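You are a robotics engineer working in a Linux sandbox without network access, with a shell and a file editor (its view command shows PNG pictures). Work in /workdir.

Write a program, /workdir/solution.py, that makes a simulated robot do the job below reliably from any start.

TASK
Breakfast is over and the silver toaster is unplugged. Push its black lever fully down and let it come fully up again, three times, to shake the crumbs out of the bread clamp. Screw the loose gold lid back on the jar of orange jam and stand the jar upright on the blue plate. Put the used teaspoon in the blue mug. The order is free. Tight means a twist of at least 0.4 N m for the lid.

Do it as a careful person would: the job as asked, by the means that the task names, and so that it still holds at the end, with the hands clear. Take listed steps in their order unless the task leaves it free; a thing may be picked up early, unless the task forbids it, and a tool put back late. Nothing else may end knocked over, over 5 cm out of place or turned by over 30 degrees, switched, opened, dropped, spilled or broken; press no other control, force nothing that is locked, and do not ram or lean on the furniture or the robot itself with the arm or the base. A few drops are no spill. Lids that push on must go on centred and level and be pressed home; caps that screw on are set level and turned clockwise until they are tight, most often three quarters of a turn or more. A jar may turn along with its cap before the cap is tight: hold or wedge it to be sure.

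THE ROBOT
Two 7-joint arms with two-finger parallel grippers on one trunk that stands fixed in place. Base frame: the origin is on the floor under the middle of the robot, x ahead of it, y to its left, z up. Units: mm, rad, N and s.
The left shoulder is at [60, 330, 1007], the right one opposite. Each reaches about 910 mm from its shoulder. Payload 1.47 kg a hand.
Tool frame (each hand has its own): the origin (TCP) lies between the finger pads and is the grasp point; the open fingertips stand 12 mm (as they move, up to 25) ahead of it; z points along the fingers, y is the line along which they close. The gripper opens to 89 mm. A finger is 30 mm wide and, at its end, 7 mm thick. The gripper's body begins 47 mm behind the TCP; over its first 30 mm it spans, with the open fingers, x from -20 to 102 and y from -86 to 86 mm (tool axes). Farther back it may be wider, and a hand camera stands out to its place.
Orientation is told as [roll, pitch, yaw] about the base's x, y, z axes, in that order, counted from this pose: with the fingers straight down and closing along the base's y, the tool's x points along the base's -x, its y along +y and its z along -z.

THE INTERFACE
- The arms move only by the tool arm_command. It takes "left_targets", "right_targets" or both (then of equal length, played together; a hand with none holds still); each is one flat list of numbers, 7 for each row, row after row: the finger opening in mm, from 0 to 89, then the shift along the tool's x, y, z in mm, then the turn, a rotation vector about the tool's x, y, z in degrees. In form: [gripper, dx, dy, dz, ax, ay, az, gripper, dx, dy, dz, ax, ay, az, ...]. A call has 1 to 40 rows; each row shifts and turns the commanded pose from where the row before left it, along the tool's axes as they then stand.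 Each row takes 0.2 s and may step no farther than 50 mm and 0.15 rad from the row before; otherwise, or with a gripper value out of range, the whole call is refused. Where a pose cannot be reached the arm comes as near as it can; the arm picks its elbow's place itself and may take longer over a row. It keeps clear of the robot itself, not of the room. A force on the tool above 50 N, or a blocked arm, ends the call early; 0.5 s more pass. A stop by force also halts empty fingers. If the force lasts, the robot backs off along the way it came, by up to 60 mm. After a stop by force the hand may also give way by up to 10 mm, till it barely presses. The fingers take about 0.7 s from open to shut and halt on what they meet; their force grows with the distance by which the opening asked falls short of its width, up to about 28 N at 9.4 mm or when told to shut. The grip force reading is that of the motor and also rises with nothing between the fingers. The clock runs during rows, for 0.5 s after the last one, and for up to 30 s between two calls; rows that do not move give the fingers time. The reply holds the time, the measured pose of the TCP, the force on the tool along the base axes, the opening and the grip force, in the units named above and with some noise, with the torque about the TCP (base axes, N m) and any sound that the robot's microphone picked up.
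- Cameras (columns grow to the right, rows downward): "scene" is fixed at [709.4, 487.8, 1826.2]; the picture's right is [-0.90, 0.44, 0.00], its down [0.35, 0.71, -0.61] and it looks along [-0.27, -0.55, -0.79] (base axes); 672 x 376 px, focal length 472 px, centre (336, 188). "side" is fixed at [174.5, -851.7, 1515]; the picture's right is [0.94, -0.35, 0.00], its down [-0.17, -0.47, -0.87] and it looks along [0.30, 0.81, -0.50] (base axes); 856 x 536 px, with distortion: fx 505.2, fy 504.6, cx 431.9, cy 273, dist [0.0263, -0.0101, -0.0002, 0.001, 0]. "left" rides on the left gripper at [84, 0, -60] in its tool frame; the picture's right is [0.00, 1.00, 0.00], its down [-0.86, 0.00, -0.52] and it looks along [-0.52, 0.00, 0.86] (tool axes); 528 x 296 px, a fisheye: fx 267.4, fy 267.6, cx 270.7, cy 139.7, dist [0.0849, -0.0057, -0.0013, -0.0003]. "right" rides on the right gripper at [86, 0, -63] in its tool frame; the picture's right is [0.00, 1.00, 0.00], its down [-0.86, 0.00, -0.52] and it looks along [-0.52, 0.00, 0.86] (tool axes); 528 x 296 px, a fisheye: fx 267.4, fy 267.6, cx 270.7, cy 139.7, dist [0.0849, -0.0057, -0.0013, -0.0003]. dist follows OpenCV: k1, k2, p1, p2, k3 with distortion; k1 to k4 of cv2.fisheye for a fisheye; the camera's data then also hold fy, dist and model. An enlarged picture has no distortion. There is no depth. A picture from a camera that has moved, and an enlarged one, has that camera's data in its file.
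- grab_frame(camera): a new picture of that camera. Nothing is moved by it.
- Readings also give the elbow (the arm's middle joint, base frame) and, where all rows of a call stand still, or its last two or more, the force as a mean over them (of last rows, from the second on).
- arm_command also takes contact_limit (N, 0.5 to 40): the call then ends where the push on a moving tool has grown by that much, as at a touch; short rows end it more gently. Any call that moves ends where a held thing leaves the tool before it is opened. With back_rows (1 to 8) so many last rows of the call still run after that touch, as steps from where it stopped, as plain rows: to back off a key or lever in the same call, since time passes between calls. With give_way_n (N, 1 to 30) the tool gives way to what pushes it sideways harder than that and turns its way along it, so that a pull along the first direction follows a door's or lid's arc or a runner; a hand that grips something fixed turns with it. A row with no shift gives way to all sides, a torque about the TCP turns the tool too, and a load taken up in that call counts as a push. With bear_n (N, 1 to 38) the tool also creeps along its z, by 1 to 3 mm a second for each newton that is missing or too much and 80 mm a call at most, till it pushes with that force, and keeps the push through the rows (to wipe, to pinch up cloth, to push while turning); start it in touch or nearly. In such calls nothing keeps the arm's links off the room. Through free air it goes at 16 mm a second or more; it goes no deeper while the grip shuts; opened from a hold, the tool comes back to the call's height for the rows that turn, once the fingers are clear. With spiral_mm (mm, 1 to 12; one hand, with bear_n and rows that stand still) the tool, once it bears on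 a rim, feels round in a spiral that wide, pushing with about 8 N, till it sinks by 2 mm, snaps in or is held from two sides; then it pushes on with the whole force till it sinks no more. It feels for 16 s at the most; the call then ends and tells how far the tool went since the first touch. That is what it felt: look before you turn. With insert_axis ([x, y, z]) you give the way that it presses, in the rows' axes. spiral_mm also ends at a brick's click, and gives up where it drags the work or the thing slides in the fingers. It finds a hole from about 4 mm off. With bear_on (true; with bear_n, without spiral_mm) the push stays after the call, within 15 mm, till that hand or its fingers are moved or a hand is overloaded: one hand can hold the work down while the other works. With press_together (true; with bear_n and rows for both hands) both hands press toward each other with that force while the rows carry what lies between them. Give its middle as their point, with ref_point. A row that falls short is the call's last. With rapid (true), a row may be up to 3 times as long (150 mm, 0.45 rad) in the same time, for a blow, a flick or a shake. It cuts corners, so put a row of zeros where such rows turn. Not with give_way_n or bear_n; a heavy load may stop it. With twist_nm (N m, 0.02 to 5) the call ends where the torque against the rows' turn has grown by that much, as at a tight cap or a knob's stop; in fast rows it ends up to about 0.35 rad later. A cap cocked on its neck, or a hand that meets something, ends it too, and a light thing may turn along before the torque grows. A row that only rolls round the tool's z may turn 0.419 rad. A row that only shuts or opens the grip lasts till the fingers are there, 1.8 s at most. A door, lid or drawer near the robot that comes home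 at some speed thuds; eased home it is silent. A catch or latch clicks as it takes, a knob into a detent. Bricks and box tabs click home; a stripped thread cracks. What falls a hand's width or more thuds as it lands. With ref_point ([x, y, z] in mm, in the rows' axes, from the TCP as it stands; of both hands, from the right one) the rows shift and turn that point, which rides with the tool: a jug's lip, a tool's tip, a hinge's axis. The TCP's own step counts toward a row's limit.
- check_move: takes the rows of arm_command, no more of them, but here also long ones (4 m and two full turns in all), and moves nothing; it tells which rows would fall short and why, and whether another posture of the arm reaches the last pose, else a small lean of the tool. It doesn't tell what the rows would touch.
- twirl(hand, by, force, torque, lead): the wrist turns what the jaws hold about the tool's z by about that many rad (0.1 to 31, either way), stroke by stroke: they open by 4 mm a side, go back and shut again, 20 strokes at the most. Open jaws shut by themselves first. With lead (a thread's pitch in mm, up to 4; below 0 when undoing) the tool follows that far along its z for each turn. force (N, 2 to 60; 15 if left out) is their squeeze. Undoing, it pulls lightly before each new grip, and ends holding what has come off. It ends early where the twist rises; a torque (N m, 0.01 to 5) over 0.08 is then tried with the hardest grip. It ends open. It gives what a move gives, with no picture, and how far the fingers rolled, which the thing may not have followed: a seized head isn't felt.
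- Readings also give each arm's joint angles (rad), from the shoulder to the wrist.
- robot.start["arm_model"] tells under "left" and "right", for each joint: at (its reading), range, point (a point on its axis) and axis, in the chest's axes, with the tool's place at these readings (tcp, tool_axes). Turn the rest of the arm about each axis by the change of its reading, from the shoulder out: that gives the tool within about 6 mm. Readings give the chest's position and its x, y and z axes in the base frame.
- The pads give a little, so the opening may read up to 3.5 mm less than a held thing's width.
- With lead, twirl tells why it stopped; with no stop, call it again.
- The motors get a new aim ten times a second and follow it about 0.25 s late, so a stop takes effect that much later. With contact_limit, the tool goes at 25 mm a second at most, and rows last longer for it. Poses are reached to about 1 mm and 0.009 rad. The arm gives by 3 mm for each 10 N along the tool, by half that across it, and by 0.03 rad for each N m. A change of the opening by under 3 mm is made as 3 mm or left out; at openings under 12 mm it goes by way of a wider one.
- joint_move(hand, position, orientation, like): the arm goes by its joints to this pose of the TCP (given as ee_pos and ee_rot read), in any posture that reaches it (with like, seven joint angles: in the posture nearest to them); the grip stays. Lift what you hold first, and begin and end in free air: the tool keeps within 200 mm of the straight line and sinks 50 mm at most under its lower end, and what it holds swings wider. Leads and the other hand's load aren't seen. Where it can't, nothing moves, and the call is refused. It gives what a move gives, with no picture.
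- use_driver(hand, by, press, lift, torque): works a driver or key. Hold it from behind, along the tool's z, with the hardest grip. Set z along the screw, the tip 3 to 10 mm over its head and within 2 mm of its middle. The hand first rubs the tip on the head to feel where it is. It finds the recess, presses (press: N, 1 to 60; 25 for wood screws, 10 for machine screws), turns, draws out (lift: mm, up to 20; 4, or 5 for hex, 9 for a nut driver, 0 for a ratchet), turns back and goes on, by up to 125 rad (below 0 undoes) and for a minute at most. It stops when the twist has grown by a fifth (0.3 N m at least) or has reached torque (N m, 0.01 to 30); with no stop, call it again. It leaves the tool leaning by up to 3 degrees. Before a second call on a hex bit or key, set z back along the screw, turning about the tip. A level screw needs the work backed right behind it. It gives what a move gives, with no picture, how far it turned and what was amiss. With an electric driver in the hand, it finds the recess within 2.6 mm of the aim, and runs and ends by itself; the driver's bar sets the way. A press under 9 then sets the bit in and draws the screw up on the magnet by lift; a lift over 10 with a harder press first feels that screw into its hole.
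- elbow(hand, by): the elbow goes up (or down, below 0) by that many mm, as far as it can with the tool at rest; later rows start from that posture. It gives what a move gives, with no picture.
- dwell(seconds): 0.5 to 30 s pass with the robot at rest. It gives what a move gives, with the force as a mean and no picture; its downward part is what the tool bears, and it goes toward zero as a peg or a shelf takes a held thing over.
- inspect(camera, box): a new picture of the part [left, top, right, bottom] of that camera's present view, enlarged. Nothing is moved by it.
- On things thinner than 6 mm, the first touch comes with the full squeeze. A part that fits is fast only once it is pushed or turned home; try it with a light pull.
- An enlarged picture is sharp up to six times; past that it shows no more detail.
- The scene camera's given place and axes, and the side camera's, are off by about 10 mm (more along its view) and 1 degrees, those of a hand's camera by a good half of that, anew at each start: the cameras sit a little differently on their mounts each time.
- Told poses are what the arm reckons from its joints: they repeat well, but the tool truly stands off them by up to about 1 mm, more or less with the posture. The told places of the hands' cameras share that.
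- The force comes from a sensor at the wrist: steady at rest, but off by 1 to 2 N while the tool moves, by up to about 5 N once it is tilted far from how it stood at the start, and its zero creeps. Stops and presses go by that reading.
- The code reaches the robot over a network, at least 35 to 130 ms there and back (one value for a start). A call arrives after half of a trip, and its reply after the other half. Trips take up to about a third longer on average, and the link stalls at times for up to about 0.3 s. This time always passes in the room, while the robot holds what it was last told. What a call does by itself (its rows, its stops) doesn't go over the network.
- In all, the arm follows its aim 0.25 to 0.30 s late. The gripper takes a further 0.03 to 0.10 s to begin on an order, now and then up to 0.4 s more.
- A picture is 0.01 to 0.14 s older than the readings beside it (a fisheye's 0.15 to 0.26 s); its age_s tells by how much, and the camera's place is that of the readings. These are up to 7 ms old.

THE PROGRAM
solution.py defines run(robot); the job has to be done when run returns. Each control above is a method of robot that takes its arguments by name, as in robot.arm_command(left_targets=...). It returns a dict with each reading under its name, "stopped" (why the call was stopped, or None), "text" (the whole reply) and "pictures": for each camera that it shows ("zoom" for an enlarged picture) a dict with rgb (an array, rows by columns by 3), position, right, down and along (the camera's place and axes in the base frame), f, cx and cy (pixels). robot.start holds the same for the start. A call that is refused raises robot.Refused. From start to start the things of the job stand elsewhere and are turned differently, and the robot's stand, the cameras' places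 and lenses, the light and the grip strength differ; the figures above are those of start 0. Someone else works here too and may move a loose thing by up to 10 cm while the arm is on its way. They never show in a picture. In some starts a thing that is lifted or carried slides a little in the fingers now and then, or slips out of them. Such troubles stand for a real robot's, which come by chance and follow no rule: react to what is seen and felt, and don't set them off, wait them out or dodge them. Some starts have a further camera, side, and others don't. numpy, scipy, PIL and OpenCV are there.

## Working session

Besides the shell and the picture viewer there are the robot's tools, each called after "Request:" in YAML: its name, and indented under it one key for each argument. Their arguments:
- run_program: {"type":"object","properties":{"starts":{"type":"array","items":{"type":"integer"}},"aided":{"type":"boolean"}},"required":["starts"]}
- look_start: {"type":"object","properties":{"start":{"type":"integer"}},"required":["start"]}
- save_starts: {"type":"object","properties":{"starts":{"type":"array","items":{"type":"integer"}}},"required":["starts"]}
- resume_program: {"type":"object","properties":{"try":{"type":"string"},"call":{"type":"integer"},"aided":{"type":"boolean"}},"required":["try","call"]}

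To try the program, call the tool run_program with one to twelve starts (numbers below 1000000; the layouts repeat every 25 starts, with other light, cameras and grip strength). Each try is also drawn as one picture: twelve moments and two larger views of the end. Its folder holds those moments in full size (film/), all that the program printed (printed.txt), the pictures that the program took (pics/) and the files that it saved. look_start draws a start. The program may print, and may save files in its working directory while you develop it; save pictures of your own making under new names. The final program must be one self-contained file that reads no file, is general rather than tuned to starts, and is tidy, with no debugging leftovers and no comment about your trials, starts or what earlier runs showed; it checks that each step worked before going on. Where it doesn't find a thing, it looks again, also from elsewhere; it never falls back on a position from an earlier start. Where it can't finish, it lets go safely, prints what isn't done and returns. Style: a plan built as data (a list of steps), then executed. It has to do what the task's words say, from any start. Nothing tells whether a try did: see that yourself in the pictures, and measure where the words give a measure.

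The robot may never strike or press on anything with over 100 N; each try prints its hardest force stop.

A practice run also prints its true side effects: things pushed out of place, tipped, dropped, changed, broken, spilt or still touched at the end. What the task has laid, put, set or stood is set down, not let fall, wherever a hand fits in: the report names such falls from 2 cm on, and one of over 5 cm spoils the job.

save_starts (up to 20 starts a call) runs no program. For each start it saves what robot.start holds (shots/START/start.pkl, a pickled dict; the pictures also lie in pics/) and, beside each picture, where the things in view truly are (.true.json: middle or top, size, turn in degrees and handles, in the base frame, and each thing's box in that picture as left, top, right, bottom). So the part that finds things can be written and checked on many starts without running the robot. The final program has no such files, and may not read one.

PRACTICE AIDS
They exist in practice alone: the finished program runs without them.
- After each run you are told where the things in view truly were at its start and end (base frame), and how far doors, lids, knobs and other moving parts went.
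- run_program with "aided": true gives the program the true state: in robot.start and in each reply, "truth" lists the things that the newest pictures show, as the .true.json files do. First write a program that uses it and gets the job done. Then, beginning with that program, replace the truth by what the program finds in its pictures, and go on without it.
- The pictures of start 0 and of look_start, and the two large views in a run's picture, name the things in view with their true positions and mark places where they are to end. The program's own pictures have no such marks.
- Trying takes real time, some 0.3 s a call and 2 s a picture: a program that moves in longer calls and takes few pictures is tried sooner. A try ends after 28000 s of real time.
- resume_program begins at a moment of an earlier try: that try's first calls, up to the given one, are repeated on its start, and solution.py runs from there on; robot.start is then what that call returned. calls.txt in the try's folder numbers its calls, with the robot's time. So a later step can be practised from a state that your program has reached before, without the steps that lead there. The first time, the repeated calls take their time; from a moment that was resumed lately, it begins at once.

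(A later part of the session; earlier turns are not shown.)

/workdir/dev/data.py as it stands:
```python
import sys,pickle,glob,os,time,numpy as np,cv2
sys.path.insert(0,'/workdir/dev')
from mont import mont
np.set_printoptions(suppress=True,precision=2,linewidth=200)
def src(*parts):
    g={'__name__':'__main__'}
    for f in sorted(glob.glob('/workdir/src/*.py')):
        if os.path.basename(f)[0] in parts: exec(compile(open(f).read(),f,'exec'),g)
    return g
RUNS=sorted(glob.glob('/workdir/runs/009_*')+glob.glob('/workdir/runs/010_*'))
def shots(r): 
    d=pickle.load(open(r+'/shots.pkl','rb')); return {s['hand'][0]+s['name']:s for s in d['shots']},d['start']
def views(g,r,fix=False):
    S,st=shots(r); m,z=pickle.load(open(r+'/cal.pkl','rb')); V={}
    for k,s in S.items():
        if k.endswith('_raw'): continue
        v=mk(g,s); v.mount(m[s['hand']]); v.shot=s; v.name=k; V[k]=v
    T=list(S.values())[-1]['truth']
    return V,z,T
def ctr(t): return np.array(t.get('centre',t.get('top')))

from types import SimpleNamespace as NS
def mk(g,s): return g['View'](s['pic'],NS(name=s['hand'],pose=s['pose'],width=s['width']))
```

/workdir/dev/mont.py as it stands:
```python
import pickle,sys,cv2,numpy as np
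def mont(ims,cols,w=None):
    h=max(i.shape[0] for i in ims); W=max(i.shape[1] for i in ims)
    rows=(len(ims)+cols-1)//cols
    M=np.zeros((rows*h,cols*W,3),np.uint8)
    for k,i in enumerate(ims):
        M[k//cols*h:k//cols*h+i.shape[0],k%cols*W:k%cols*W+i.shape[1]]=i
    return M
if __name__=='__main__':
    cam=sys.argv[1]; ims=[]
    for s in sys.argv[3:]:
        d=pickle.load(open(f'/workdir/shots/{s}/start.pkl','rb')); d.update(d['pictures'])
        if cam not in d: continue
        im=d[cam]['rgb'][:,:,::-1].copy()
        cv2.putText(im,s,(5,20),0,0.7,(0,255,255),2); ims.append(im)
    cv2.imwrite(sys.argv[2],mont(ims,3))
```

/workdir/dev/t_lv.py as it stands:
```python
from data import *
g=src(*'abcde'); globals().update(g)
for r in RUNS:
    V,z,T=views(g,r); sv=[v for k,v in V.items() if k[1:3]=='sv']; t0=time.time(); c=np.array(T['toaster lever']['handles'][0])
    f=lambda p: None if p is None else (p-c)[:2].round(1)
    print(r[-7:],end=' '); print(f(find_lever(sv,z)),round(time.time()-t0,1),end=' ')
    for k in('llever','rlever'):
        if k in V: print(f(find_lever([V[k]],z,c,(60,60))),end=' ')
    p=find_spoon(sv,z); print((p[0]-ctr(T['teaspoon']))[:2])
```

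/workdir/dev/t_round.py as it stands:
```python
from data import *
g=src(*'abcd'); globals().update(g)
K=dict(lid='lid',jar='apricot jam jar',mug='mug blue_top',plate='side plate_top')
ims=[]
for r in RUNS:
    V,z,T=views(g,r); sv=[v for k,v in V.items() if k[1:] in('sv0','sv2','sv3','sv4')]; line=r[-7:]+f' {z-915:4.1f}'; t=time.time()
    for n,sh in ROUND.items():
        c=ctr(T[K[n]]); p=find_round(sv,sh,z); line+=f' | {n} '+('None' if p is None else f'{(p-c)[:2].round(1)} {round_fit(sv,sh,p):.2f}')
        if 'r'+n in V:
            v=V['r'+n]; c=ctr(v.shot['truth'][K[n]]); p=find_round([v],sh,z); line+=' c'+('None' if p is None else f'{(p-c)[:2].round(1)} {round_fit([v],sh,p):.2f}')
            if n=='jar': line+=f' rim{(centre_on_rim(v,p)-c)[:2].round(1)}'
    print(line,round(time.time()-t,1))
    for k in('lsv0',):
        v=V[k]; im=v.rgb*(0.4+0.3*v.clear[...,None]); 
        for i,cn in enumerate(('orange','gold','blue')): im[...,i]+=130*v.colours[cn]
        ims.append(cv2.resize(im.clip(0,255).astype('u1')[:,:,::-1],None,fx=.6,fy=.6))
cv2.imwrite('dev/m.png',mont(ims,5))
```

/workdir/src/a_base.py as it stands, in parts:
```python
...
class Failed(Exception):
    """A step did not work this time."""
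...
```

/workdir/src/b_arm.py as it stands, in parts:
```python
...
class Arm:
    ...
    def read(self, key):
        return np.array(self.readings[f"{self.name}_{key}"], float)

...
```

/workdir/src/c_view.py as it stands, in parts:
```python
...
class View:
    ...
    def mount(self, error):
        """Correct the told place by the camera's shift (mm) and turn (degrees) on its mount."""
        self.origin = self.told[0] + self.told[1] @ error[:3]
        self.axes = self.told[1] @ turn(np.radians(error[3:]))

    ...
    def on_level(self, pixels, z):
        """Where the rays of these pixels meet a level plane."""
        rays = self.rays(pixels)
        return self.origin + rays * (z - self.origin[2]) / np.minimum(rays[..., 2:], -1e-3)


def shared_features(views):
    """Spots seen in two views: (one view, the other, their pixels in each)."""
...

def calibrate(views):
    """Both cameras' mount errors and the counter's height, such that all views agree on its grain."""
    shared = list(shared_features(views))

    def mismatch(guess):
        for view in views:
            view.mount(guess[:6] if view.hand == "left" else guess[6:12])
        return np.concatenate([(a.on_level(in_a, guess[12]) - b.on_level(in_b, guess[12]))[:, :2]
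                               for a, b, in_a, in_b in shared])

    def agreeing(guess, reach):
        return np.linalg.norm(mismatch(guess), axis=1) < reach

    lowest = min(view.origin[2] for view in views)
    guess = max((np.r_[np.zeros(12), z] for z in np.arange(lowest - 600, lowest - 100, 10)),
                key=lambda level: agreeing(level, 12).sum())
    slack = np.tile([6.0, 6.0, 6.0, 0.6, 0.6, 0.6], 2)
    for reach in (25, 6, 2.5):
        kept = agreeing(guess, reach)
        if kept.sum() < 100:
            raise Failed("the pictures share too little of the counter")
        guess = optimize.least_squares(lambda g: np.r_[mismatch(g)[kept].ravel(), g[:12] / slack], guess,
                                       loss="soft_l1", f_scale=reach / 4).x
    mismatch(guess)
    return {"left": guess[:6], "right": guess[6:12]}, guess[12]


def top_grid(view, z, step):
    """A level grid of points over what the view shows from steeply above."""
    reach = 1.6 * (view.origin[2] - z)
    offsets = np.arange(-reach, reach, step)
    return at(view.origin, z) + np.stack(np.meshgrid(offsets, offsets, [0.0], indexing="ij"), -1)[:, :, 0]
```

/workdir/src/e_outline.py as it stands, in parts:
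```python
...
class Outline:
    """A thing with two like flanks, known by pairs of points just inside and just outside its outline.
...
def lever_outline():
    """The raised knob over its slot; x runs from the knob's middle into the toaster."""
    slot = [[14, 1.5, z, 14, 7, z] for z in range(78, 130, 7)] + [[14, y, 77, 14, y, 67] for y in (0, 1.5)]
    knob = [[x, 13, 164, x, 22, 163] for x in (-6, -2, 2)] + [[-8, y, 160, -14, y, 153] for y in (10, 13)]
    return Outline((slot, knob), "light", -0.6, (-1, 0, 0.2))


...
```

View /workdir/dev/m.png

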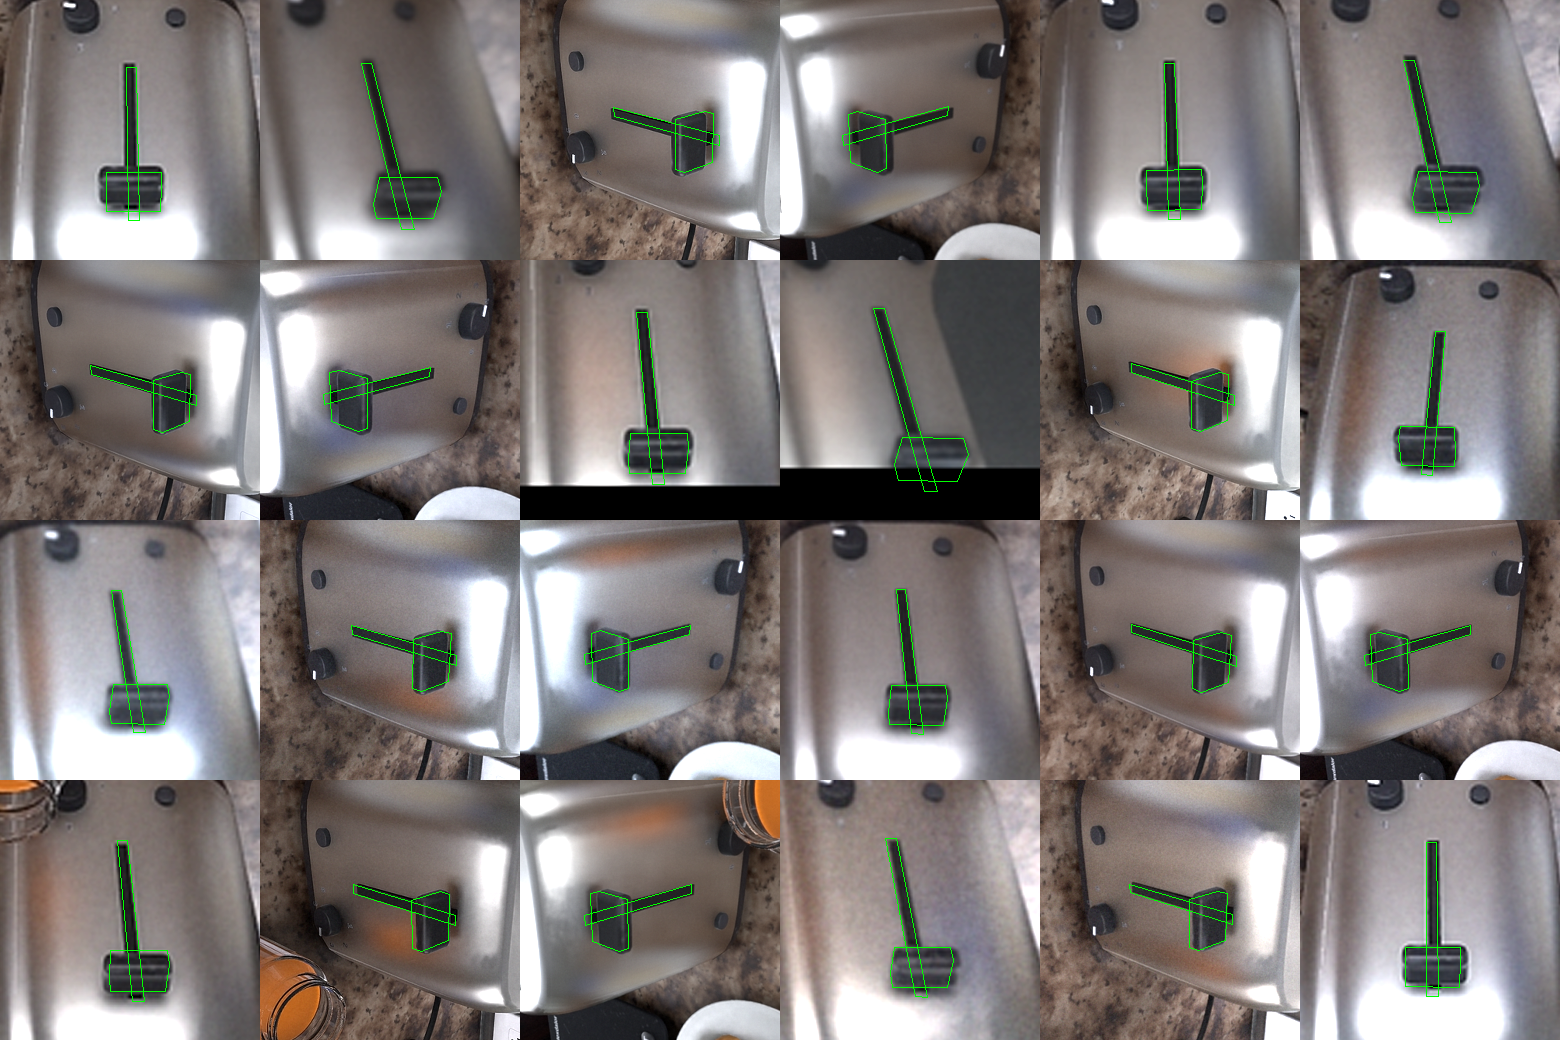

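```bash
cd /workdir; python - <<'E'
s=open('src/e_outline.py').read()
old=s[s.index("    slot = [[14, 1.5"):s.index('    return Outline((slot, knob)')]
s=s.replace(old,'''    slot = [[14, 1.5, z, 14, 6, z] for z in range(78, 125, 8)] + [[14, y, 75.5, 14, y, 69.5] for y in (0, 1, 2)]
    knob = [[x, 13, 161, x, 19.5, 161] for x in (-4, 0, 4)]
    knob += [[-8, y, 157, -11.5, y, 153] for y in (8, 12)] + [[9, y, 162, 13, y, 166] for y in (8, 12)]
''').replace('"light", -0.6','"light", -0.5')
open('src/e_outline.py','w').write(s)
s=open('src/c_view.py').read()
old=s[s.index("def calibrate"):s.index("def top_grid")]
s=s.replace(old,'''def calibrate(views, touched=None):
    """Both cameras' mount errors and the counter's height, such that all views agree on its grain.

    `touched` is the counter's height, where the fingers have felt it.
    """
    shared = list(shared_features(views))

    def mismatch(guess):
        for view in views:
            view.mount(guess[:6] if view.hand == "left" else guess[6:12])
        return np.concatenate([(a.on_level(in_a, guess[12]) - b.on_level(in_b, guess[12]))[:, :2]
                               for a, b, in_a, in_b in shared])

    def agreeing(guess, reach):
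        return np.linalg.norm(mismatch(guess), axis=1) < reach

    lowest = min(view.origin[2] for view in views)
    levels = np.arange(lowest - 600, lowest - 100, 10) if touched is None else [touched]
    guess = prior = max((np.r_[np.zeros(12), z] for z in levels), key=lambda level: agreeing(level, 12).sum())
    slack = np.r_[np.tile([6.0, 6.0, 6.0, 0.6, 0.6, 0.6], 2), 50 if touched is None else 0.002]
    for reach in (25, 6, 2.5):
        kept = agreeing(guess, reach)
        if kept.sum() < 100:
            raise Failed("the pictures share too little of the counter")
        guess = optimize.least_squares(lambda g: np.r_[mismatch(g)[kept].ravel(), (g - prior) / slack], guess,
                                       loss="soft_l1", f_scale=reach / 4).x
    print('   cal',kept.sum(),len(kept),np.std(mismatch(guess)[kept]).round(2))
    mismatch(guess)
    return {"left": guess[:6], "right": guess[6:12]}, guess[12]


''')
open('src/c_view.py','w').write(s)
E
cat > dev/t_cal.py <<'E'
from data import *
g=src(*'abc'); globals().update(g)
for r in RUNS:
    S,st=shots(r)
    V=[mk(g,S[h+n]) for h in 'lr' for n in ['sv0','sv1','sv2','sv3','sv4'] if h+n in S]
    m,z=calibrate(V,eval(sys.argv[1])); pickle.dump((m,z),open(r+'/cal.pkl','wb'))
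E
python dev/t_lv.py; python dev/t_cal.py 915 | tr '\n' ' '; echo; python dev/t_lv.py; python dev/t_round.py
```

```text
_start3    lever 0.63 0.26 [-2.4 -1.4] 2.1    lever 0.63 0.2 [-2.4 -2. ]    lever 0.6 0.24 [-5.6  0.4] [-1.76  1.  ]
_start0    lever 0.64 0.28 [-1.6 -0.6] 2.0    lever 0.62 0.14 [-0.6  0. ]    lever 0.56 0.22 [-3.  -1.6] [-2.24  2.52]
_start1    lever 0.52 0.26 [-3. -2.] 2.1    lever 0.61 0.18 [-1.   1.4] [ 0.13 -0.54]
_start2    lever 0.79 0.34 [ 1.4 -0.6] 2.0    lever 0.63 0.17 [ 1. -2.]    lever 0.59 0.23 [-0.6  0. ] [1.41 0.8 ]
start29    lever 0.69 0.28 [0.6 0. ] 2.1    lever 0.63 0.12 [ 0.  -0.6]    lever 0.58 0.14 [-1.   0.4] [ 1.56 -0.09]
start30    lever 0.55 0.22 [ 2.6 -0.4] 2.0    lever 0.64 0.15 [ 4.4 -1.4]    lever 0.6 0.15 [-2.6  0.4] [0.74 0.83]
start31    lever 0.62 0.29 [2.8 1.4] 2.2    lever 0.63 0.09 [ 3.4 -0.4] [ 2.36 -1.14]
start32    lever 0.65 0.26 [1. 0.] 2.0    lever 0.61 0.12 [0.6 0. ]    lever 0.58 0.17 [ 2.4 -0.4] [ 2.32 -1.3 ]
start33    lever 0.62 0.25 [0.4 0.6] 1.9    lever 0.62 0.13 [1.4 0. ]    lever 0.58 0.16 [1. 1.] [0.93 0.48]
start34    lever 0.7 0.28 [ 0.4 -1.6] 2.0    lever 0.63 0.13 [-1. -1.]    lever 0.6 0.24 [-4.4  0.6] [0.62 1.59]
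start35    lever 0.76 0.29 [ 2.4 -0.6] 2.0    lever 0.62 0.11 [ 3.6 -1.6]    lever 0.59 0.13 [3.4 0. ] [ 1.81 -1.79]
start36    lever 0.71 0.24 [2. 0.] 2.0    lever 0.59 0.15 [1.  0.4]    lever 0.56 0.15 [-0.6  2. ] [-0.21  1.31]
start37    lever 0.6 0.27 [-3.6 -1.6] 2.0    lever 0.64 0.15 [-1.4 -1. ] [0.82 0.16]
   cal 5235 6264 0.85    cal 7770 8555 0.75    cal 6815 8843 0.91    cal 5464 6499 0.52    cal 8162 9151 0.62    cal 6808 9472 0.92    cal 7565 8648 0.89    cal 7707 8456 0.81    cal 8097 8915 0.59    cal 6631 7694 0.83    cal 5143 6367 0.87    cal 7571 8227 0.56    cal 8697 9342 0.6 
_start3    lever 0.62 0.26 [-1. -1.] 2.0    lever 0.62 0.14 [ 0.8 -2.4]    lever 0.6 0.24 [-2.   1.4] [-0.89  0.76]
_start0    lever 0.63 0.29 [-1.  -0.2] 1.9    lever 0.62 0.11 [ 1.2 -0.8]    lever 0.59 0.22 [-1.4  2. ] [-1.91  2.37]
_start1    lever 0.53 0.26 [ 0.  -1.6] 2.0    lever 0.61 0.18 [-1.  1.] [ 0.25 -0.69]
_start2    lever 0.79 0.33 [ 1.4 -0.6] 2.0    lever 0.63 0.16 [ 2.  -2.4]    lever 0.59 0.21 [0. 0.] [1.51 0.87]
start29    lever 0.69 0.29 [1. 0.] 1.9    lever 0.62 0.14 [ 0.8 -0.8]    lever 0.58 0.16 [0.  0.6] [0.86 0.11]
start30    lever 0.54 0.22 [ 2.6 -0.6] 1.9    lever 0.64 0.12 [ 5.  -1.4]    lever 0.59 0.16 [-2.   0.4] [0.89 0.84]
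start31    lever 0.62 0.29 [2.4 1.4] 1.9    lever 0.63 0.15 [2. 0.] [ 2.16 -1.34]
start32    lever 0.66 0.26 [0.4 0. ] 1.9    lever 0.63 0.16 [ 1.  -0.4]    lever 0.6 0.14 [ 1.2 -2.6] [ 2.36 -1.89]
start33    lever 0.61 0.25 [0.4 0.6] 1.9    lever 0.62 0.13 [1. 0.]    lever 0.58 0.15 [0.  0.4] [0.99 0.62]
start34    lever 0.7 0.28 [ 1.4 -1.4] 1.9    lever 0.63 0.13 [ 0.8 -1.4]    lever 0.6 0.24 [-2.6  1. ] [0.69 1.34]
start35    lever 0.75 0.29 [ 1.6 -0.4] 1.9    lever 0.62 0.14 [ 1.4 -1. ]    lever 0.59 0.16 [ 0.8 -0.6] [ 1.14 -1.53]
start36    lever 0.71 0.24 [2.4 0. ] 2.0    lever 0.59 0.13 [1.6 0. ]    lever 0.56 0.14 [0. 2.] [-0.17  1.43]
start37    lever 0.6 0.27 [ 0.  -0.6] 2.0    lever 0.64 0.16 [-0.2 -1.4] [0.88 0.25]
_start3  0.0 | lid [-0.1  0.4] 0.85 c[-0.9  0.9] 0.87 | jar [-1.1 -2.9] 0.69 c[-1.1 -0.9] 0.67 rim[0.4 0.9] | mug [-1.   0.4] 0.84 c[-1.4  0.4] 0.72 | plate [-0.  -1.8] 0.89 1.2
_start0  0.0 | lid [-0.7 -0.1] 0.82 c[-1.8  1. ] 0.85 | jar [-4.8  1.8] 0.61 c[-0.5  0.8] 0.61 rim[-2.5  0.3] | mug [-1.7  1.4] 0.85 c[-1.8  1.5] 0.76 | plate [-0.2  0.6] 0.85 1.0
_start1  0.0 | lid [-0.2 -1. ] 0.83 c[1.  0.2] 0.87 | jar [-3.   0.1] 0.53 c[-1.1 -2.3] 0.63 rim[ 1.1 -0.8] | mug [ 0.1 -0.5] 0.73 c[-0.4 -1.2] 0.76 | plate [-0.4 -2.1] 0.75 0.9
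_start2  0.0 | lid [ 1.4 -0.1] 0.80 c[0.6 0.6] 0.84 | jar [-2.7 -0.8] 0.58 c[-1.3 -0.9] 0.61 rim[1.2 0.1] | mug None c[-0.1 -0.4] 0.78 | plate [ 1.6 -1.3] 0.81 0.9
start29  0.0 | lid [0.8 0.3] 0.83 c[0.1 0.2] 0.86 | jar [-2.6  1.4] 0.58 c[ 1.2 -0.7] 0.60 rim[ 0.2 -1.2] | mug [0.4 0.1] 0.83 c[ 0.8 -1.4] 0.75 | plate [ 1.  -0.7] 0.85 0.8
start30  0.0 | lid [ 1.3 -0.3] 0.84 c[-0.4  0.6] 0.85 | jar [-1.9 -0.2] 0.67 c[-2.9 -0.9] 0.64 rim[-0.4  0.6] | mug [-1.   0.3] 0.74 c[-1.3  0.1] 0.73 | plate [ 3.1 -1.1] 0.81 0.9
start31 -0.3 | lid [ 0.7 -0.4] 0.84 c[1.4 0.2] 0.87 | jar [-1.4  0.3] 0.60 c[-0.4 -1.7] 0.66 rim[ 1.4 -0.5] | mug [ 1.  -1.9] 0.56 c[ 0.5 -2.5] 0.70 | plate [ 0.8 -0.3] 0.82 1.2
start32 -0.0 | lid [ 1.  -0.6] 0.81 c[1.2 0.4] 0.86 | jar [-1.8  0.3] 0.63 c[-0.4 -0.4] 0.65 rim[ 0.9 -0.2] | mug [ 1.  -0.5] 0.64 c[-0.1 -0.8] 0.77 | plate [ 0.5 -0.4] 0.82 1.2
start33 -0.0 | lid [0.5 0.2] 0.84 c[0.5 0.1] 0.87 | jar [-3.  -0.4] 0.57 c[-1.5 -0.3] 0.64 rim[0.8 0.2] | mug [-0.2  0.4] 0.79 c[-0.9 -0.2] 0.74 | plate [ 0.1 -0. ] 0.81 1.3
start34  1.2 | lid [ 0.6 -0.3] 0.84 c[-0.2  1.1] 0.85 | jar [-2.8 -0.3] 0.58 c[-2.2  0. ] 0.63 rim[1.1 0.2] | mug [0.3 1. ] 0.76 c[-0.   0.2] 0.73 | plate [ 2.5 -2.1] 0.89 1.1
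start35 -0.2 | lid [ 0.4 -1.1] 0.85 c[ 0.7 -1. ] 0.87 | jar [-2.3 -0.8] 0.64 c[ 1.7 -0.6] 0.61 rim[-0.  -2.1] | mug [ 0.2 -1.1] 0.71 c[-0.5 -1.6] 0.76 | plate [ 0.6 -0.3] 0.81 1.1
start36  0.0 | lid [0.9 1.8] 0.77 c[-0.2  1.1] 0.83 | jar [-2.7 -1.1] 0.57 c[-0.8 -0.5] 0.63 rim[0.4 0.8] | mug [-0.1  0.4] 0.86 c[-1.   0.4] 0.77 | plate [2.3 0.6] 0.82 1.3
start37  0.2 | lid [-0.3 -0.6] 0.87 c[0.4 0.5] 0.87 | jar [-3.4 -0.8] 0.65 c[-1.5 -1. ] 0.66 rim[1.2 0. ] | mug [ 0.3 -0.4] 0.64 c[ 0.3 -1.2] 0.75 | plate [ 0.2 -1.1] 0.87 1.2
```

```bash
cd /workdir; cat dev/e6.py; ls runs/008_start0 runs/008_start0/pics | head -40; cut -c1-170 runs/008_start0/log.txt | head -40; head -c 1500 runs/008_start0/calls.txt
```

```text
def run(robot):
    tofile()
    b=Bot(robot); T=things(robot.start); S=robot.start['pictures']
    sp=T['teaspoon']
    def tr(name,P,key,w=150):
        r=b.snap(name,'side',box_at(S['side'],P,w)); t=things(r)
        print('   TRUTH',{k[-5:]:(v['centre'],v.get('yaw'),v.get('tilt'),v.get('foot_top_z')) for k,v in t.items() if key in k}); return t.get('teaspoon')
    h='right'; c=np.array(sp['centre']); a=np.radians(sp['yaw']); u=np.array([np.cos(a),np.sin(a),0])
    R=tool(10,-35); 
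    b.go(h,c+[-40,0,200],R); b.go(h,[c[0]-60,c[1]-10,960],R); r=b.snap('p0',h); p=r['pictures'][h]; b.snap('p1',h,box_at(p,c,260))
    b.go(h,c+[-40,0,200],R)
    R=tool(sp['yaw'],-31); b.go(h,c+[0,0,200]+u*60,R); r=b.snap('p2',h); p=r['pictures'][h]; b.snap('p3',h,box_at(p,c,160))
    for n,(back,tilt,up) in enumerate([(45,0,0.7),(35,0,0.7),(45,-15,0.7),(35,-15,0.7),(25,-15,0.7),(35,-25,0.7)]):
        print('TRY',back,tilt,up)
        R=tool(sp['yaw'],tilt); g=c-u*back; g[2]=915; g=g-R[:,2]*25
        b.go(h,g+[0,0,30],R,g=22)
        b.go(h,g+[0,0,12],R)
        b.go(h,g-[0,0,5],R,step=2,contact_limit=3)
        b.go(h,b.pose(h)[0]+[0,0,up],R)
        b.hand(h,0); p=b.pose(h)[0]
        b.go(h,p+[0,0,15],R,step=5); b.send(h,[[0]*7]*3); tr(f'g{n}',c,'spoon')
        b.go(h,p,R,step=5); b.hand(h,22)
        b.go(h,p+[0,0,30],R)
        sp=tr('x',c,'spoon'); c=np.array(sp['centre']); a=np.radians(sp['yaw']); u=np.array([np.cos(a),np.sin(a),0])
runs/008_start0:
calls.txt
film
film.png
g0.pkl
g0.png
g1.pkl
g1.png
g2.pkl
g2.png
g3.pkl
g3.png
g4.pkl
g4.png
g5.pkl
g5.png
log.txt
p0.pkl
p0.png
p1.pkl
p1.png
p2.pkl
p2.png
p3.pkl
p3.png
pics
printed.txt
solution.py
x.pkl
x.png

runs/008_start0/pics:
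000_left.json
000_left.png
000_right.json
000_right.png
000_scene.json
000_scene.png
000_side.json
000_side.png
right t 2.4 [390.1, -411.3, 1122.8] [  0.1 -34.8  10.1] F [-0.5, 0.0, 0.2] T [0.0, -0.05, -0.01] w 88.8 0.1 q [0.794, -1.302, -0.621, 2.466, -0.757, 1.265, -2.913]  
right t 4.1 [371.2, -422.5, 959.6] [ -0.2 -35.3  10.2] F [-0.2, 0.0, 0.1] T [0.01, -0.02, 0.02] w 88.8 0.0 q [0.529, -1.518, -1.009, 2.897, -1.112, 1.04, -2.974]  
right t 6.8 [390.3, -412.8, 1121.6] [  0.1 -35.    9.9] F [-0.1, -0.4, -0.1] T [0.05, -0.03, 0.04] w 88.8 0.1 q [0.787, -1.306, -0.623, 2.471, -0.761, 1.26, -2.915]  
right t 10.8 [439.3, -470.8, 1122.5] [ -0.2 -30.8 -79.8] F [-0.3, -0.2, 0.0] T [0.02, -0.05, 0.03] w 88.8 0.0 q [0.424, -0.44, -0.375, 2.087, -0.698, 1.447, -1.587]  
TRY 45 0 0.7
right t 12.7 [422.6, -367.7, 969.7] [ -0.1  -0.3 -80.3] F [-0.2, 0.0, -0.1] T [0.03, -0.03, 0.0] w 21.6 0.0 q [0.552, -0.431, -0.581, 2.381, -0.26, 1.141, -1.616]  
right t 13.6 [422.3, -367.9, 951.9] [  0.   -0.1 -79.8] F [-0.2, -0.2, -0.5] T [0.04, -0.05, 0.01] w 21.6 0.0 q [0.552, -0.412, -0.597, 2.419, -0.262, 1.084, -1.63]  
right t 14.8 [422.4, -367.7, 951.0] [  0.   -0.2 -79.8] F [-0.1, -0.4, 0.3] T [0.04, -0.01, 0.0] w 21.6 0.4 q [0.552, -0.412, -0.597, 2.421, -0.262, 1.08, -1.63] STOP sto
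right t 15.6 [422.6, -367.6, 952.2] [  0.3   0.2 -80.3] F [-0.2, -0.3, -0.1] T [0.04, -0.02, 0.0] w 21.6 0.0 q [0.55, -0.417, -0.599, 2.423, -0.257, 1.079, -1.627]  
right t 16.9 [422.4, -367.7, 952.3] [  0.2   0.4 -80.3] F [0.3, -0.4, 0.7] T [0.02, -0.01, 0.0] w 0.0 22.8 q [0.55, -0.415, -0.6, 2.419, -0.253, 1.084, -1.628]  
right t 18.1 [422.4, -367.9, 966.9] [ -0.2   0.  -79.8] F [0.0, 0.0, -0.1] T [-0.01, -0.01, 0.01] w 0.0 22.5 q [0.55, -0.426, -0.585, 2.384, -0.255, 1.136, -1.632]  
right t 19.4 [422.4, -367.8, 966.9] [ -0.3   0.  -79.8] F [0.1, 0.0, -0.2] T [0.0, 0.01, 0.01] w 0.0 22.2 q [0.55, -0.426, -0.585, 2.384, -0.255, 1.136, -1.632]  
   TRUTH {'spoon': ([413.0, -328.0, 922.0], -79.0, 0, [915.0, 929.0])}
right t 20.8 [422.4, -367.7, 952.0] [ -0.3   0.  -79.8] F [0.1, 0.0, 0.3] T [0.03, 0.0, 0.01] w 0.0 22.3 q [0.55, -0.407, -0.597, 2.416, -0.255, 1.089, -1.635]  
right t 21.8 [422.3, -367.7, 952.0] [  0.1  -0.3 -79.8] F [0.0, -0.2, 0.1] T [0.04, 0.0, 0.01] w 22.1 0.1 q [0.546, -0.415, -0.592, 2.423, -0.264, 1.08, -1.628]  
right t 22.7 [422.3, -368.0, 982.2] [  0.1   0.4 -80.3] F [0.1, 0.0, 0.1] T [0.01, 0.01, 0.0] w 22.1 0.1 q [0.545, -0.443, -0.572, 2.354, -0.246, 1.176, -1.627]  
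   TRUTH {'spoon': ([412.0, -326.0, 922.0], -80.0, 5, [914.0, 930.0])}
TRY 35 0 0.7
right t 23.9 [405.9, -291.5, 969.8] [ -0.3  -0.1 -79.9] F [0.0, -0.2, -0.1] T [0.03, 0.0, 0.0] w 22.1 0.1 q [0.599, -0.456, -0.431, 2.428, -0.206, 1.145, -1.454]  
right t 24.7 [406.2, -291.7, 952.2] [  0.   -0.3 -79.9] F [0.1, -0.2, 0.3] T [0.02, 0.02, 0.0] w 22.1 0.1 q [0.595, -0.44, -0.438, 2.47, -0.213, 1.084, -1.452]  
right t 27.0 [405.8, -291.4, 940.6] [  0.4   0.1 -79.9] F [-0.1, -0.1, 0.6] T [-0.04, -0.02, 0.01] w 22.1 0.1 q [0.593, -0.433, -0.447, 2.499, -0.211, 1.04, -1.457] STOP 
right t 27.9 [406.6, -291.9, 941.5] [ -0.3   0.  -80.4] F [0.2, 0.0, -0.4] T [0.0, 0.02, 0.0] w 22.1 0.1 q [0.593, -0.422, -0.447, 2.485, -0.206, 1.054, -1.454]  
right t 28.9 [407.3, -291.8, 943.3] [ -0.1   0.1 -80.4] F [0.1, -0.1, 2.7] T [0.1, 0.0, -0.02] w 7.6 28.0 q [0.593, -0.424, -0.447, 2.482, -0.204, 1.056, -1.454]  
right t 30.2 [406.4, -292.1, 956.2] [ -0.1   0.1 -79.9] F [-0.1, -0.3, -0.6] T [0.05, -0.02, 0.0] w 2.7 24.7 q [0.593, -0.442, -0.44, 2.457, -0.204, 1.098, -1.461]  
right t 31.4 [406.3, -292.1, 956.0] [ -0.2   0.1 -79.9] F [-0.1, -0.2, -0.4] T [0.04, 0.0, 0.0] w 2.7 24.9 q [0.593, -0.44, -0.44, 2.457, -0.204, 1.098, -1.461]  
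   TRUTH {'spoon': ([415.0, -325.0, 936.0], -71.0, 95, [915.0, 957.0])}
right t 32.8 [407.7, -291.7, 945.2] [  0.4  -0.3 -79.9] F [0.9, -0.2, 2.1] T [0.02, -0.06, 0.02] w 2.7 24.9 q [0.59, -0.431, -0.442, 2.485, -0.211, 1.054, -1.457]  
right t 33.9 [406.6, -291.6, 943.3] [  0.3  -0.3 -79.9] F [-0.1, -0.1, -0.1] T [0.02, -0.02, 0.0] w 22.1 0.1 q [0.59, -0.431, -0.44, 2.492, -0.213, 1.049, -1.456]  
right t 34.7 [408.1, -292.3, 973.8] [  0.1   0.1 -79.9] F [-0.1, -0.1, 0.2] T [0.01, -0.02, 0.0] w 22.1 0.1 q [0.59, -0.454, -0.426, 2.417, -0.199, 1.148, -1.463]  
   TRUTH {'spoon': ([422.0, -324.0, 922.0], -59.0, 18, [911.0, 934.0])}
TRY 45 -15 0.7
right t 36.3 [395.0, -279.7, 969.1] [  0.  -14.9 -59.2] F [-0.4, -0.5, -0.1] T [0.07, -0.05, 0.03] w 22.1 0.2 q [0.621, -0.525, -0.281, 2.525, -0.443, 1.121, -1.538]  
right t 37.2 [395.8, -279.2, 950.5] [ -0.3 -14.9 -59.2] F [-0.1, -0.3, 0.0] T [0.05, -0.01, 0.01] w 22.1 0.2 q [0.618, -0.499, -0.288, 2.56, -0.454, 1.066, -1.524]  
right t 39.2 [396.0, -280.0, 943.4] [ -0.3 -14.9 -58.7] F [0.2, -0.2, 0.2] T [0.0, 0.0, 0.0] w 22.1 0.1 q [0.616, -0.492, -0.295, 2.576, -0.461, 1.04, -1.529] STOP stoppe
right t 40.0 [396.0, -280.0, 944.4] [  0.  -15.4 -58.8] F [-0.2, 0.0, 0.1] T [0.0, -0.03, 0.01] w 22.1 0.1 q [0.613, -0.497, -0.29, 2.58, -0.468, 1.038, -1.522]  
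right t 41.3 [395.8, -279.8, 945.1] [  0.5 -15.  -58.9] F [-0.1, 0.0, 2.3] T [0.07, -0.01, 0.01] w 0.0 21.2 q [0.613, -0.504, -0.293, 2.583, -0.466, 1.033, -1.524]  
right t 42.6 [395.3, -280.0, 956.1] [  0.1 -15.3 -59.3] F [-0.1, 0.0, 0.0] T [0.01, -0.02, 0.01] w 0.0 22.6 q [0.614, -0.511, -0.281, 2.557, -0.457, 1.077, -1.524] STOP s
right t 43.8 [395.4, -280.0, 955.9] [  0.1 -15.3 -59.3] F [0.1, 0.1, 0.1] T [0.0, 0.03, 0.0] w 0.0 23.3 q [0.614, -0.511, -0.281, 2.557, -0.457, 1.077, -1.524]  
   TRUTH {'spoon': ([421.0, -324.0, 922.0], -59.0, 5, [914.0, 930.0])}
right t 45.3 [395.4, -279.8, 945.4] [ -0.2 -15.  -58.9] F [-0.7, -0.2, -0.2] T [0.04, -0.09, 0.03] w 0.0 23.0 q [0.613, -0.497, -0.288, 2.576, -0.461, 1.045, -1.525]  
1 2.4 s arm_command
2 4.1 s arm_command
3 4.2 s grab_frame
4 4.3 s inspect
5 6.8 s arm_command
6 10.8 s arm_command
7 10.9 s grab_frame
8 11.1 s inspect
9 12.7 s arm_command
10 13.6 s arm_command
11 14.8 s arm_command
12 15.6 s arm_command
13 16.9 s arm_command
14 18.1 s arm_command
15 19.4 s arm_command
16 19.5 s inspect
17 20.8 s arm_command
18 21.8 s arm_command
19 22.7 s arm_command
20 22.8 s inspect
21 23.9 s arm_command
22 24.7 s arm_command
23 27.0 s arm_command
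24 27.9 s arm_command
25 28.9 s arm_command
26 30.2 s arm_command
27 31.4 s arm_command
28 31.5 s inspect
29 32.8 s arm_command
30 33.9 s arm_command
31 34.7 s arm_command
32 34.8 s inspect
33 36.3 s arm_command
34 37.2 s arm_command
35 39.2 s arm_command
36 40.0 s arm_command
37 41.3 s arm_command
38 42.6 s arm_command
39 43.8 s arm_command
40 43.9 s inspect
41 45.3 s arm_command
42 46.6 s arm_command
43 47.4 s arm_command
44 47.5 s inspect
45 48.4 s arm_command
46 49.3 s arm_command
47 51.1 s arm_command
48 52.0 s arm_command
49 53.0 s arm_command
50 54.3 s arm_command
51 55.5 s arm_command
52 55.6 s inspect
53 56.9 s arm_command
54 58.2 s arm_command
55 59.2 s arm_command
56 59.3 s inspect
57 60.2 s arm_command
58 61.0 s arm_command
59 62.9 s arm_command
60 63.8 s arm_command
61 64.8 s arm_command
62 66.0 s arm_command
63 67.3 s arm_command
64 67.4 s inspect
65 68.7 s arm_command
66 69.8 s arm_command
67 70.6 s arm_command
68 70.7 s inspect
69 71.8 s arm_command
70 72.7 s arm_command
71 74.5 s arm_command
72
```

```bash
cd /workdir; python - <<'E'
import pickle
for n in('p0','p1','p2','p3','g0'):
    d=pickle.load(open(f'runs/008_start0/{n}.pkl','rb')); print(n,d['state']['right_ee_pos'],[(t['name'],t.get('centre'),t.get('yaw')) for t in d['reply'].get('truth',[]) if 'spoon' in t['name']])
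E
tail -5 runs/008_start0/calls.txt; cat runs/008_start0/printed.txt | head
```

```text
p0 [371.2, -422.5, 959.6] [('teaspoon', [421.0, -353.0, 922.0], -80.0)]
p1 [371.2, -422.5, 959.6] [('teaspoon', [418.0, -328.0, 922.0], -80.0)]
p2 [439.3, -470.8, 1122.5] [('teaspoon', [418.0, -328.0, 922.0], -80.0)]
p3 [439.3, -470.8, 1122.5] [('teaspoon', [418.0, -328.0, 922.0], -80.0)]
g0 [422.4, -367.8, 966.9] [('teaspoon', [413.0, -328.0, 922.0], -79.0)]
76 78.9 s inspect
77 80.2 s arm_command
78 81.3 s arm_command
79 82.1 s arm_command
80 82.2 s inspect
```

```bash
cd /workdir; cat dev/e5.py | cut -c1-220; grep -n "FAIL" -B2 runs/010_*/log.txt | cut -c1-200; grep -h ">>" runs/00[67]_start0/log.txt | cut -c1-600 | sort | uniq | head -8
```

```text
def run(robot):
    tofile()
    b=Bot(robot); T=things(robot.start); S=robot.start['pictures']
    lev=np.array(T['toaster lever']['handles'][0]); sp=T['teaspoon']; mug=np.array(T['mug blue_top']['top'])
    def tr(name,P,key,w=200):
        r=b.snap(name,'side',box_at(S['side'],P,w)); t=things(r)
        print('   TRUTH',{k[-5:]:(v['centre'],v.get('now'),v.get('yaw'),v.get('tilt'),v.get('foot_top_z')) for k,v in t.items() if key in k})
    b.go('right',[350,-350,1250],tool(0))
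    h='left'; R=aim(0,45,90); print(R)
    tip=lambda p: np.array(p)-R[:,2]*24.3
    b.hand(h,0)
    jm(b,h,tip(lev+[-100,0,120]),R,[0.3,0,0,1.5,0,0.8,-1.5])
    b.go(h,tip(lev+[0,0,25])); tr('l0',lev,'lever'); b.snap('l0h',h)
    b.go(h,tip(lev+[0,0,-5]),step=3,contact_limit=1.5); tr('l1',lev,'lever')
    for i in range(8):
        b.go(h,b.pose(h)[0]+[0,0,-9],step=5)
    tr('l2',lev,'lever')
    for i in range(5):
        b.go(h,b.pose(h)[0]+[0,0,-2],step=2); b.note()
        if b.last['left_force'][2]>25: break
    tr('l3',lev,'lever');b.snap('l3h',h)
    b.go(h,tip(lev+[0,0,25]),step=8); b.note(); tr('l4',lev,'lever')
    b.go(h,tip(lev+[-200,150,200]))
    h='right'; c=np.array(sp['centre']); a=np.radians(sp['yaw']); u=np.array([np.cos(a),np.sin(a),0])
    R=tool(sp['yaw'],-15); g=c-u*48; g[2]=915+30
    b.go(h,g+[0,0,120],R,g=35); b.snap('sp0',h)
    b.go(h,g+[0,0,10],R)
    b.go(h,g-[0,0,10],R,step=2,contact_limit=3); tr('sp1',c,'spoon')
    b.go(h,b.pose(h)[0]+[0,0,2.5],R)
    b.hand(h,0); tr('sp2',c,'spoon')
    b.go(h,g+[0,0,30],R); tr('sp3',c,'spoon');b.snap('sp3h',h)
    b.go(h,g+[0,0,200],R)
    R=aim(15,30); pm=mug+[10,3,0]; pm[2]=1180
    b.go(h,[600,-300,1200],aim(15,75))
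    b.go(h,pm,R); tr('sp4',pm-[0,0,100],'spoon',260); b.snap('sp4h',h)
    b.go(h,pm-[0,0,120],R)
    b.go(h,pm-[0,0,160],R,step=3,contact_limit=2); tr('sp5',mug+[0,0,100],'spoon'); b.snap('sp5h',h)
    b.hand(h,30); b.note(); tr('sp6',mug+[0,0,100],'spoon')
    b.go(h,b.pose(h)[0]-R[:,2]*70+[0,0,10],R); b.note(); tr('sp7',mug+[0,0,100],'spoon')
    b.go(h,b.pose(h)[0]+[0,0,100],R); b.snap('sp8h',h)
runs/010_start1/log.txt-9-right [ 512.56  -48.94 1170.  ] 3.2 [ 0.62  0.34  0.1   1.02 -0.3   1.84 -1.39] [-0.02 -0.    0.03  0.   -0.01 -0.    0.01]
runs/010_start1/log.txt-10-right [ 537.34 -442.11 1170.  ] 3.1 [-0.33 -0.38 -0.14  2.16  0.91  0.93 -1.38] [ 0.  0. -0. -0. -0.  0.  0.]
runs/010_start1/log.txt:11:FAIL the right arm can't get there: it found no way there; nothing moved
   >> ["left joints allow a turn about the tool's z of: [2.269, -4.538]"]
   >> ["left joints allow a turn about the tool's z of: [2.443, -4.712]"]
   >> ["right joints allow a turn about the tool's z of: [2.094, -4.014]"]
   >> ["right joints allow a turn about the tool's z of: [2.094, -4.189]"]
   >> ["right joints allow a turn about the tool's z of: [2.269, -3.84]", 'the right tool went since the first touch: [-3.9, -2.1, -8.6]', 'stopped in row 5 (right hand): it sank and bears again, or is held from two sides; the commanded pose is now the measured one']
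   >> ["right joints allow a turn about the tool's z of: [4.538, -4.538]"]
   >> ["right joints allow a turn about the tool's z of: [6.109, -6.109]"]
   >> []
```

```bash
cd /workdir; cat dev/e4.py | cut -c1-220; ls runs/006_start0/log.txt && grep -n "right t" runs/006_start0/log.txt | cut -c1-150 | sed -n '8,34p'; python - <<'E'
import pickle
d=pickle.load(open('shots/0/start.pkl','rb')); print(d['arm_model']['right']['range'])
E
```

```text
def run(robot):
    tofile()
    b=Bot(robot); b.grip={'left':0,'right':0}; h='right'
    def tr():
        r=robot.grab_frame(camera='left'); t=things(r)
        print('   TRUTH',{k[-3:]:(v['centre'],v.get('yaw'),v.get('tilt')) for k,v in t.items() if 'jar' in k or 'lid' in k})
    jar=np.array([552.6,-107,0]); R=tool(155)
    b.go(h,jar+[0,0,1048],R); tr()
    for off in([0,0],[1.5,0],[2.5,0],[4,0],[0,2.5],[0,-4],[-6,0]):
        print('OFF',off); c=jar+[*off,0]
        b.go(h,c+[0,0,1048],R)
        b.go(h,c+[0,0,1022],R,step=1.5,contact_limit=6); tr()
        b.send(h,[[0,0,0,0,0,0,0]]*5,bear_n=8); tr()
        b.go(h,b.pose(h)[0]+[0,0,16],R,step=4)
    print('SPIRAL')
    c=jar+[3,3,0]
    b.go(h,c+[0,0,1048],R)
    b.go(h,c+[0,0,1022],R,step=1.5,contact_limit=4); tr()
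    b.send(h,[[0,0,0,0,0,0,0]]*5,bear_n=10,spiral_mm=7); b.note(); tr()
    for k in range(5):
        print('stroke',k)
        for i in range(3):
            b.send(h,[[0,0,0,0.055,0,0,5]]*6,twist_nm=0.6)
            if b.last['stopped']: break
        b.show('left');tr()
        if b.last['stopped']: break
        b.hand(h,72); b.go(h,b.pose(h)[0],R); b.hand(h,0)
    for i in range(12):
        b.send(h,[[0,0,0,0,0,0,1.0],[0]*7,[0]*7]); print('    left',b.last['left_ft_torque']);
        if i%3==2: tr(); b.note()
runs/006_start0/log.txt
14:right t 39.7 [554.7, -107.3, 1036.0] [ -0.1   0.3 154.9] F [-1.2, -1.0, 6.9] T [-0.05, 0.22, 0.03] w 60.5 27.8 q [0.752, 0.23, -0.377, 1.574, 0.084
16:right t 41.3 [554.1, -107.5, 1047.1] [ -0.1  -0.1 154.9] F [0.1, -0.2, -0.2] T [0.04, 0.01, 0.01] w 60.5 28.0 q [0.745, 0.234, -0.375, 1.538, 0.089
18:right t 42.1 [555.4, -106.8, 1047.8] [  0.4  -0.1 155.4] F [0.0, -0.3, -0.3] T [0.05, -0.01, 0.0] w 60.5 27.7 q [0.744, 0.246, -0.375, 1.517, 0.087
19:right t 45.2 [555.5, -107.0, 1037.9] [  0.1   0.3 154.9] F [-0.4, -0.3, 1.2] T [-0.04, 0.01, 0.01] w 60.5 27.6 q [0.747, 0.236, -0.372, 1.562, 0.08
21:right t 47.0 [555.7, -107.2, 1037.5] [  0.1   0.4 154.9] F [-0.4, -1.4, 8.5] T [-0.18, 0.22, 0.03] w 60.5 28.0 q [0.747, 0.236, -0.372, 1.566, 0.08
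23:right t 48.6 [555.4, -106.9, 1048.0] [  0.   -0.2 154.9] F [0.1, 0.1, -0.2] T [-0.01, 0.02, 0.01] w 60.5 28.0 q [0.738, 0.241, -0.37, 1.524, 0.091,
25:right t 49.4 [556.5, -107.3, 1047.6] [  0.   -0.2 154.9] F [-0.1, -0.1, -0.3] T [0.02, 0.0, 0.0] w 60.5 27.7 q [0.737, 0.244, -0.37, 1.52, 0.091, 1
26:right t 52.4 [556.3, -107.4, 1037.5] [  0.1   0.3 155.4] F [-0.3, -0.6, 1.0] T [0.0, 0.04, 0.02] w 60.5 28.2 q [0.738, 0.237, -0.365, 1.559, 0.082,
28:right t 54.2 [556.6, -107.5, 1037.1] [  0.2   0.4 155.3] F [-1.1, -2.5, 9.1] T [-0.19, 0.22, 0.05] w 60.5 27.9 q [0.738, 0.241, -0.365, 1.557, 0.08
30:right t 55.8 [556.2, -107.1, 1047.8] [ -0.2  -0.3 154.9] F [0.1, 0.0, -0.1] T [0.0, 0.01, 0.01] w 60.5 27.7 q [0.73, 0.241, -0.363, 1.527, 0.093, 1
32:right t 56.6 [552.8, -104.1, 1047.0] [ -0.2  -0.2 154.9] F [0.0, -0.2, -0.2] T [0.04, 0.0, 0.01] w 60.5 28.0 q [0.737, 0.232, -0.36, 1.538, 0.089, 
33:right t 58.8 [553.0, -104.1, 1042.7] [ -0.3   0.6 154.8] F [0.1, -0.3, 0.9] T [0.02, -0.02, 0.01] w 60.5 27.8 q [0.742, 0.223, -0.358, 1.564, 0.075
35:right t 60.6 [553.6, -104.9, 1041.1] [ -0.3   0.6 154.8] F [0.8, -0.7, 6.5] T [-0.18, -0.06, 0.04] w 60.5 27.8 q [0.74, 0.223, -0.358, 1.567, 0.077
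37:right t 62.1 [552.7, -104.3, 1051.7] [  0.3  -0.5 155.4] F [0.2, -0.6, -0.4] T [0.07, 0.03, 0.01] w 60.5 27.6 q [0.73, 0.243, -0.354, 1.51, 0.086, 
39:right t 63.0 [553.1, -110.7, 1048.5] [ -0.1   0.1 154.9] F [0.0, -0.2, 0.1] T [0.03, 0.0, 0.01] w 60.5 28.2 q [0.728, 0.222, -0.358, 1.548, 0.079, 
40:right t 65.6 [553.6, -111.1, 1040.5] [ -0.5   0.2 154.9] F [0.7, 0.6, 1.1] T [0.09, -0.07, 0.02] w 60.5 27.5 q [0.726, 0.216, -0.354, 1.578, 0.08, 
42:right t 67.4 [553.8, -110.7, 1039.7] [ -0.7   0.6 154.9] F [1.8, 0.6, 7.6] T [0.23, -0.21, -0.01] w 60.5 27.9 q [0.73, 0.209, -0.354, 1.59, 0.075, 
44:right t 69.0 [552.6, -111.2, 1050.3] [  0.6  -0.8 154.8] F [-0.2, -0.2, 0.0] T [0.02, -0.04, 0.01] w 60.5 27.8 q [0.717, 0.237, -0.351, 1.518, 0.08
46:right t 69.8 [546.8, -107.0, 1047.7] [  0.    0.1 155.3] F [0.4, -0.6, -0.2] T [0.1, 0.06, 0.01] w 60.5 27.2 q [0.733, 0.206, -0.346, 1.569, 0.068,
47:right t 72.1 [546.4, -106.6, 1043.0] [  0.    0.4 155.3] F [-0.2, 0.0, 0.6] T [0.01, -0.02, 0.01] w 60.5 27.7 q [0.735, 0.201, -0.342, 1.59, 0.063,
49:right t 73.9 [547.0, -106.3, 1041.7] [ -0.3   0.4 155.3] F [-2.0, 0.2, 6.8] T [-0.08, -0.16, -0.01] w 60.5 27.7 q [0.733, 0.199, -0.34, 1.595, 0.06
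51:right t 75.5 [546.6, -106.1, 1052.3] [  0.6  -0.6 154.8] F [0.0, -0.2, 0.0] T [0.03, -0.01, 0.01] w 60.5 28.5 q [0.724, 0.222, -0.34, 1.531, 0.075,
53:right t 76.3 [555.8, -105.0, 1049.1] [ -0.3   0.2 154.8] F [-0.2, -0.1, 0.3] T [0.01, -0.04, 0.01] w 60.5 27.7 q [0.717, 0.236, -0.34, 1.529, 0.08,
54:right t 78.9 [556.0, -104.7, 1040.2] [ -0.1   0.2 154.8] F [-0.2, -0.1, 1.1] T [0.0, -0.01, 0.01] w 60.5 27.8 q [0.717, 0.237, -0.337, 1.55, 0.079,
56:right t 87.1 [552.3, -107.0, 1031.5] [  0.3   1.2 155.7] F [0.7, -0.2, 1.2] T [0.05, -0.01, 0.01] w 60.5 27.5 q [0.723, 0.215, -0.328, 1.606, 0.051
57:   >> ["right joints allow a turn about the tool's z of: [2.269, -3.84]", 'the right tool went since the first touch: [-3.9, -2.1, -8.6]', 'stopped
60:right t 89.1 [552.0, -107.5, 1031.2] [ -0.1   1.  125.7] F [-0.3, -0.3, 0.5] T [-0.08, 0.07, 0.07] w 60.5 27.9 q [0.75, 0.22, -0.363, 1.6, 0.063, 1
[[-3.05433, 3.05433], [-2.02458, 2.05949], [-3.05433, 3.05433], [-0.05236, 3.15905], [-3.05433, 3.05433], [-1.65806, 3.10669], [-3.05433, 3.05433]]
```

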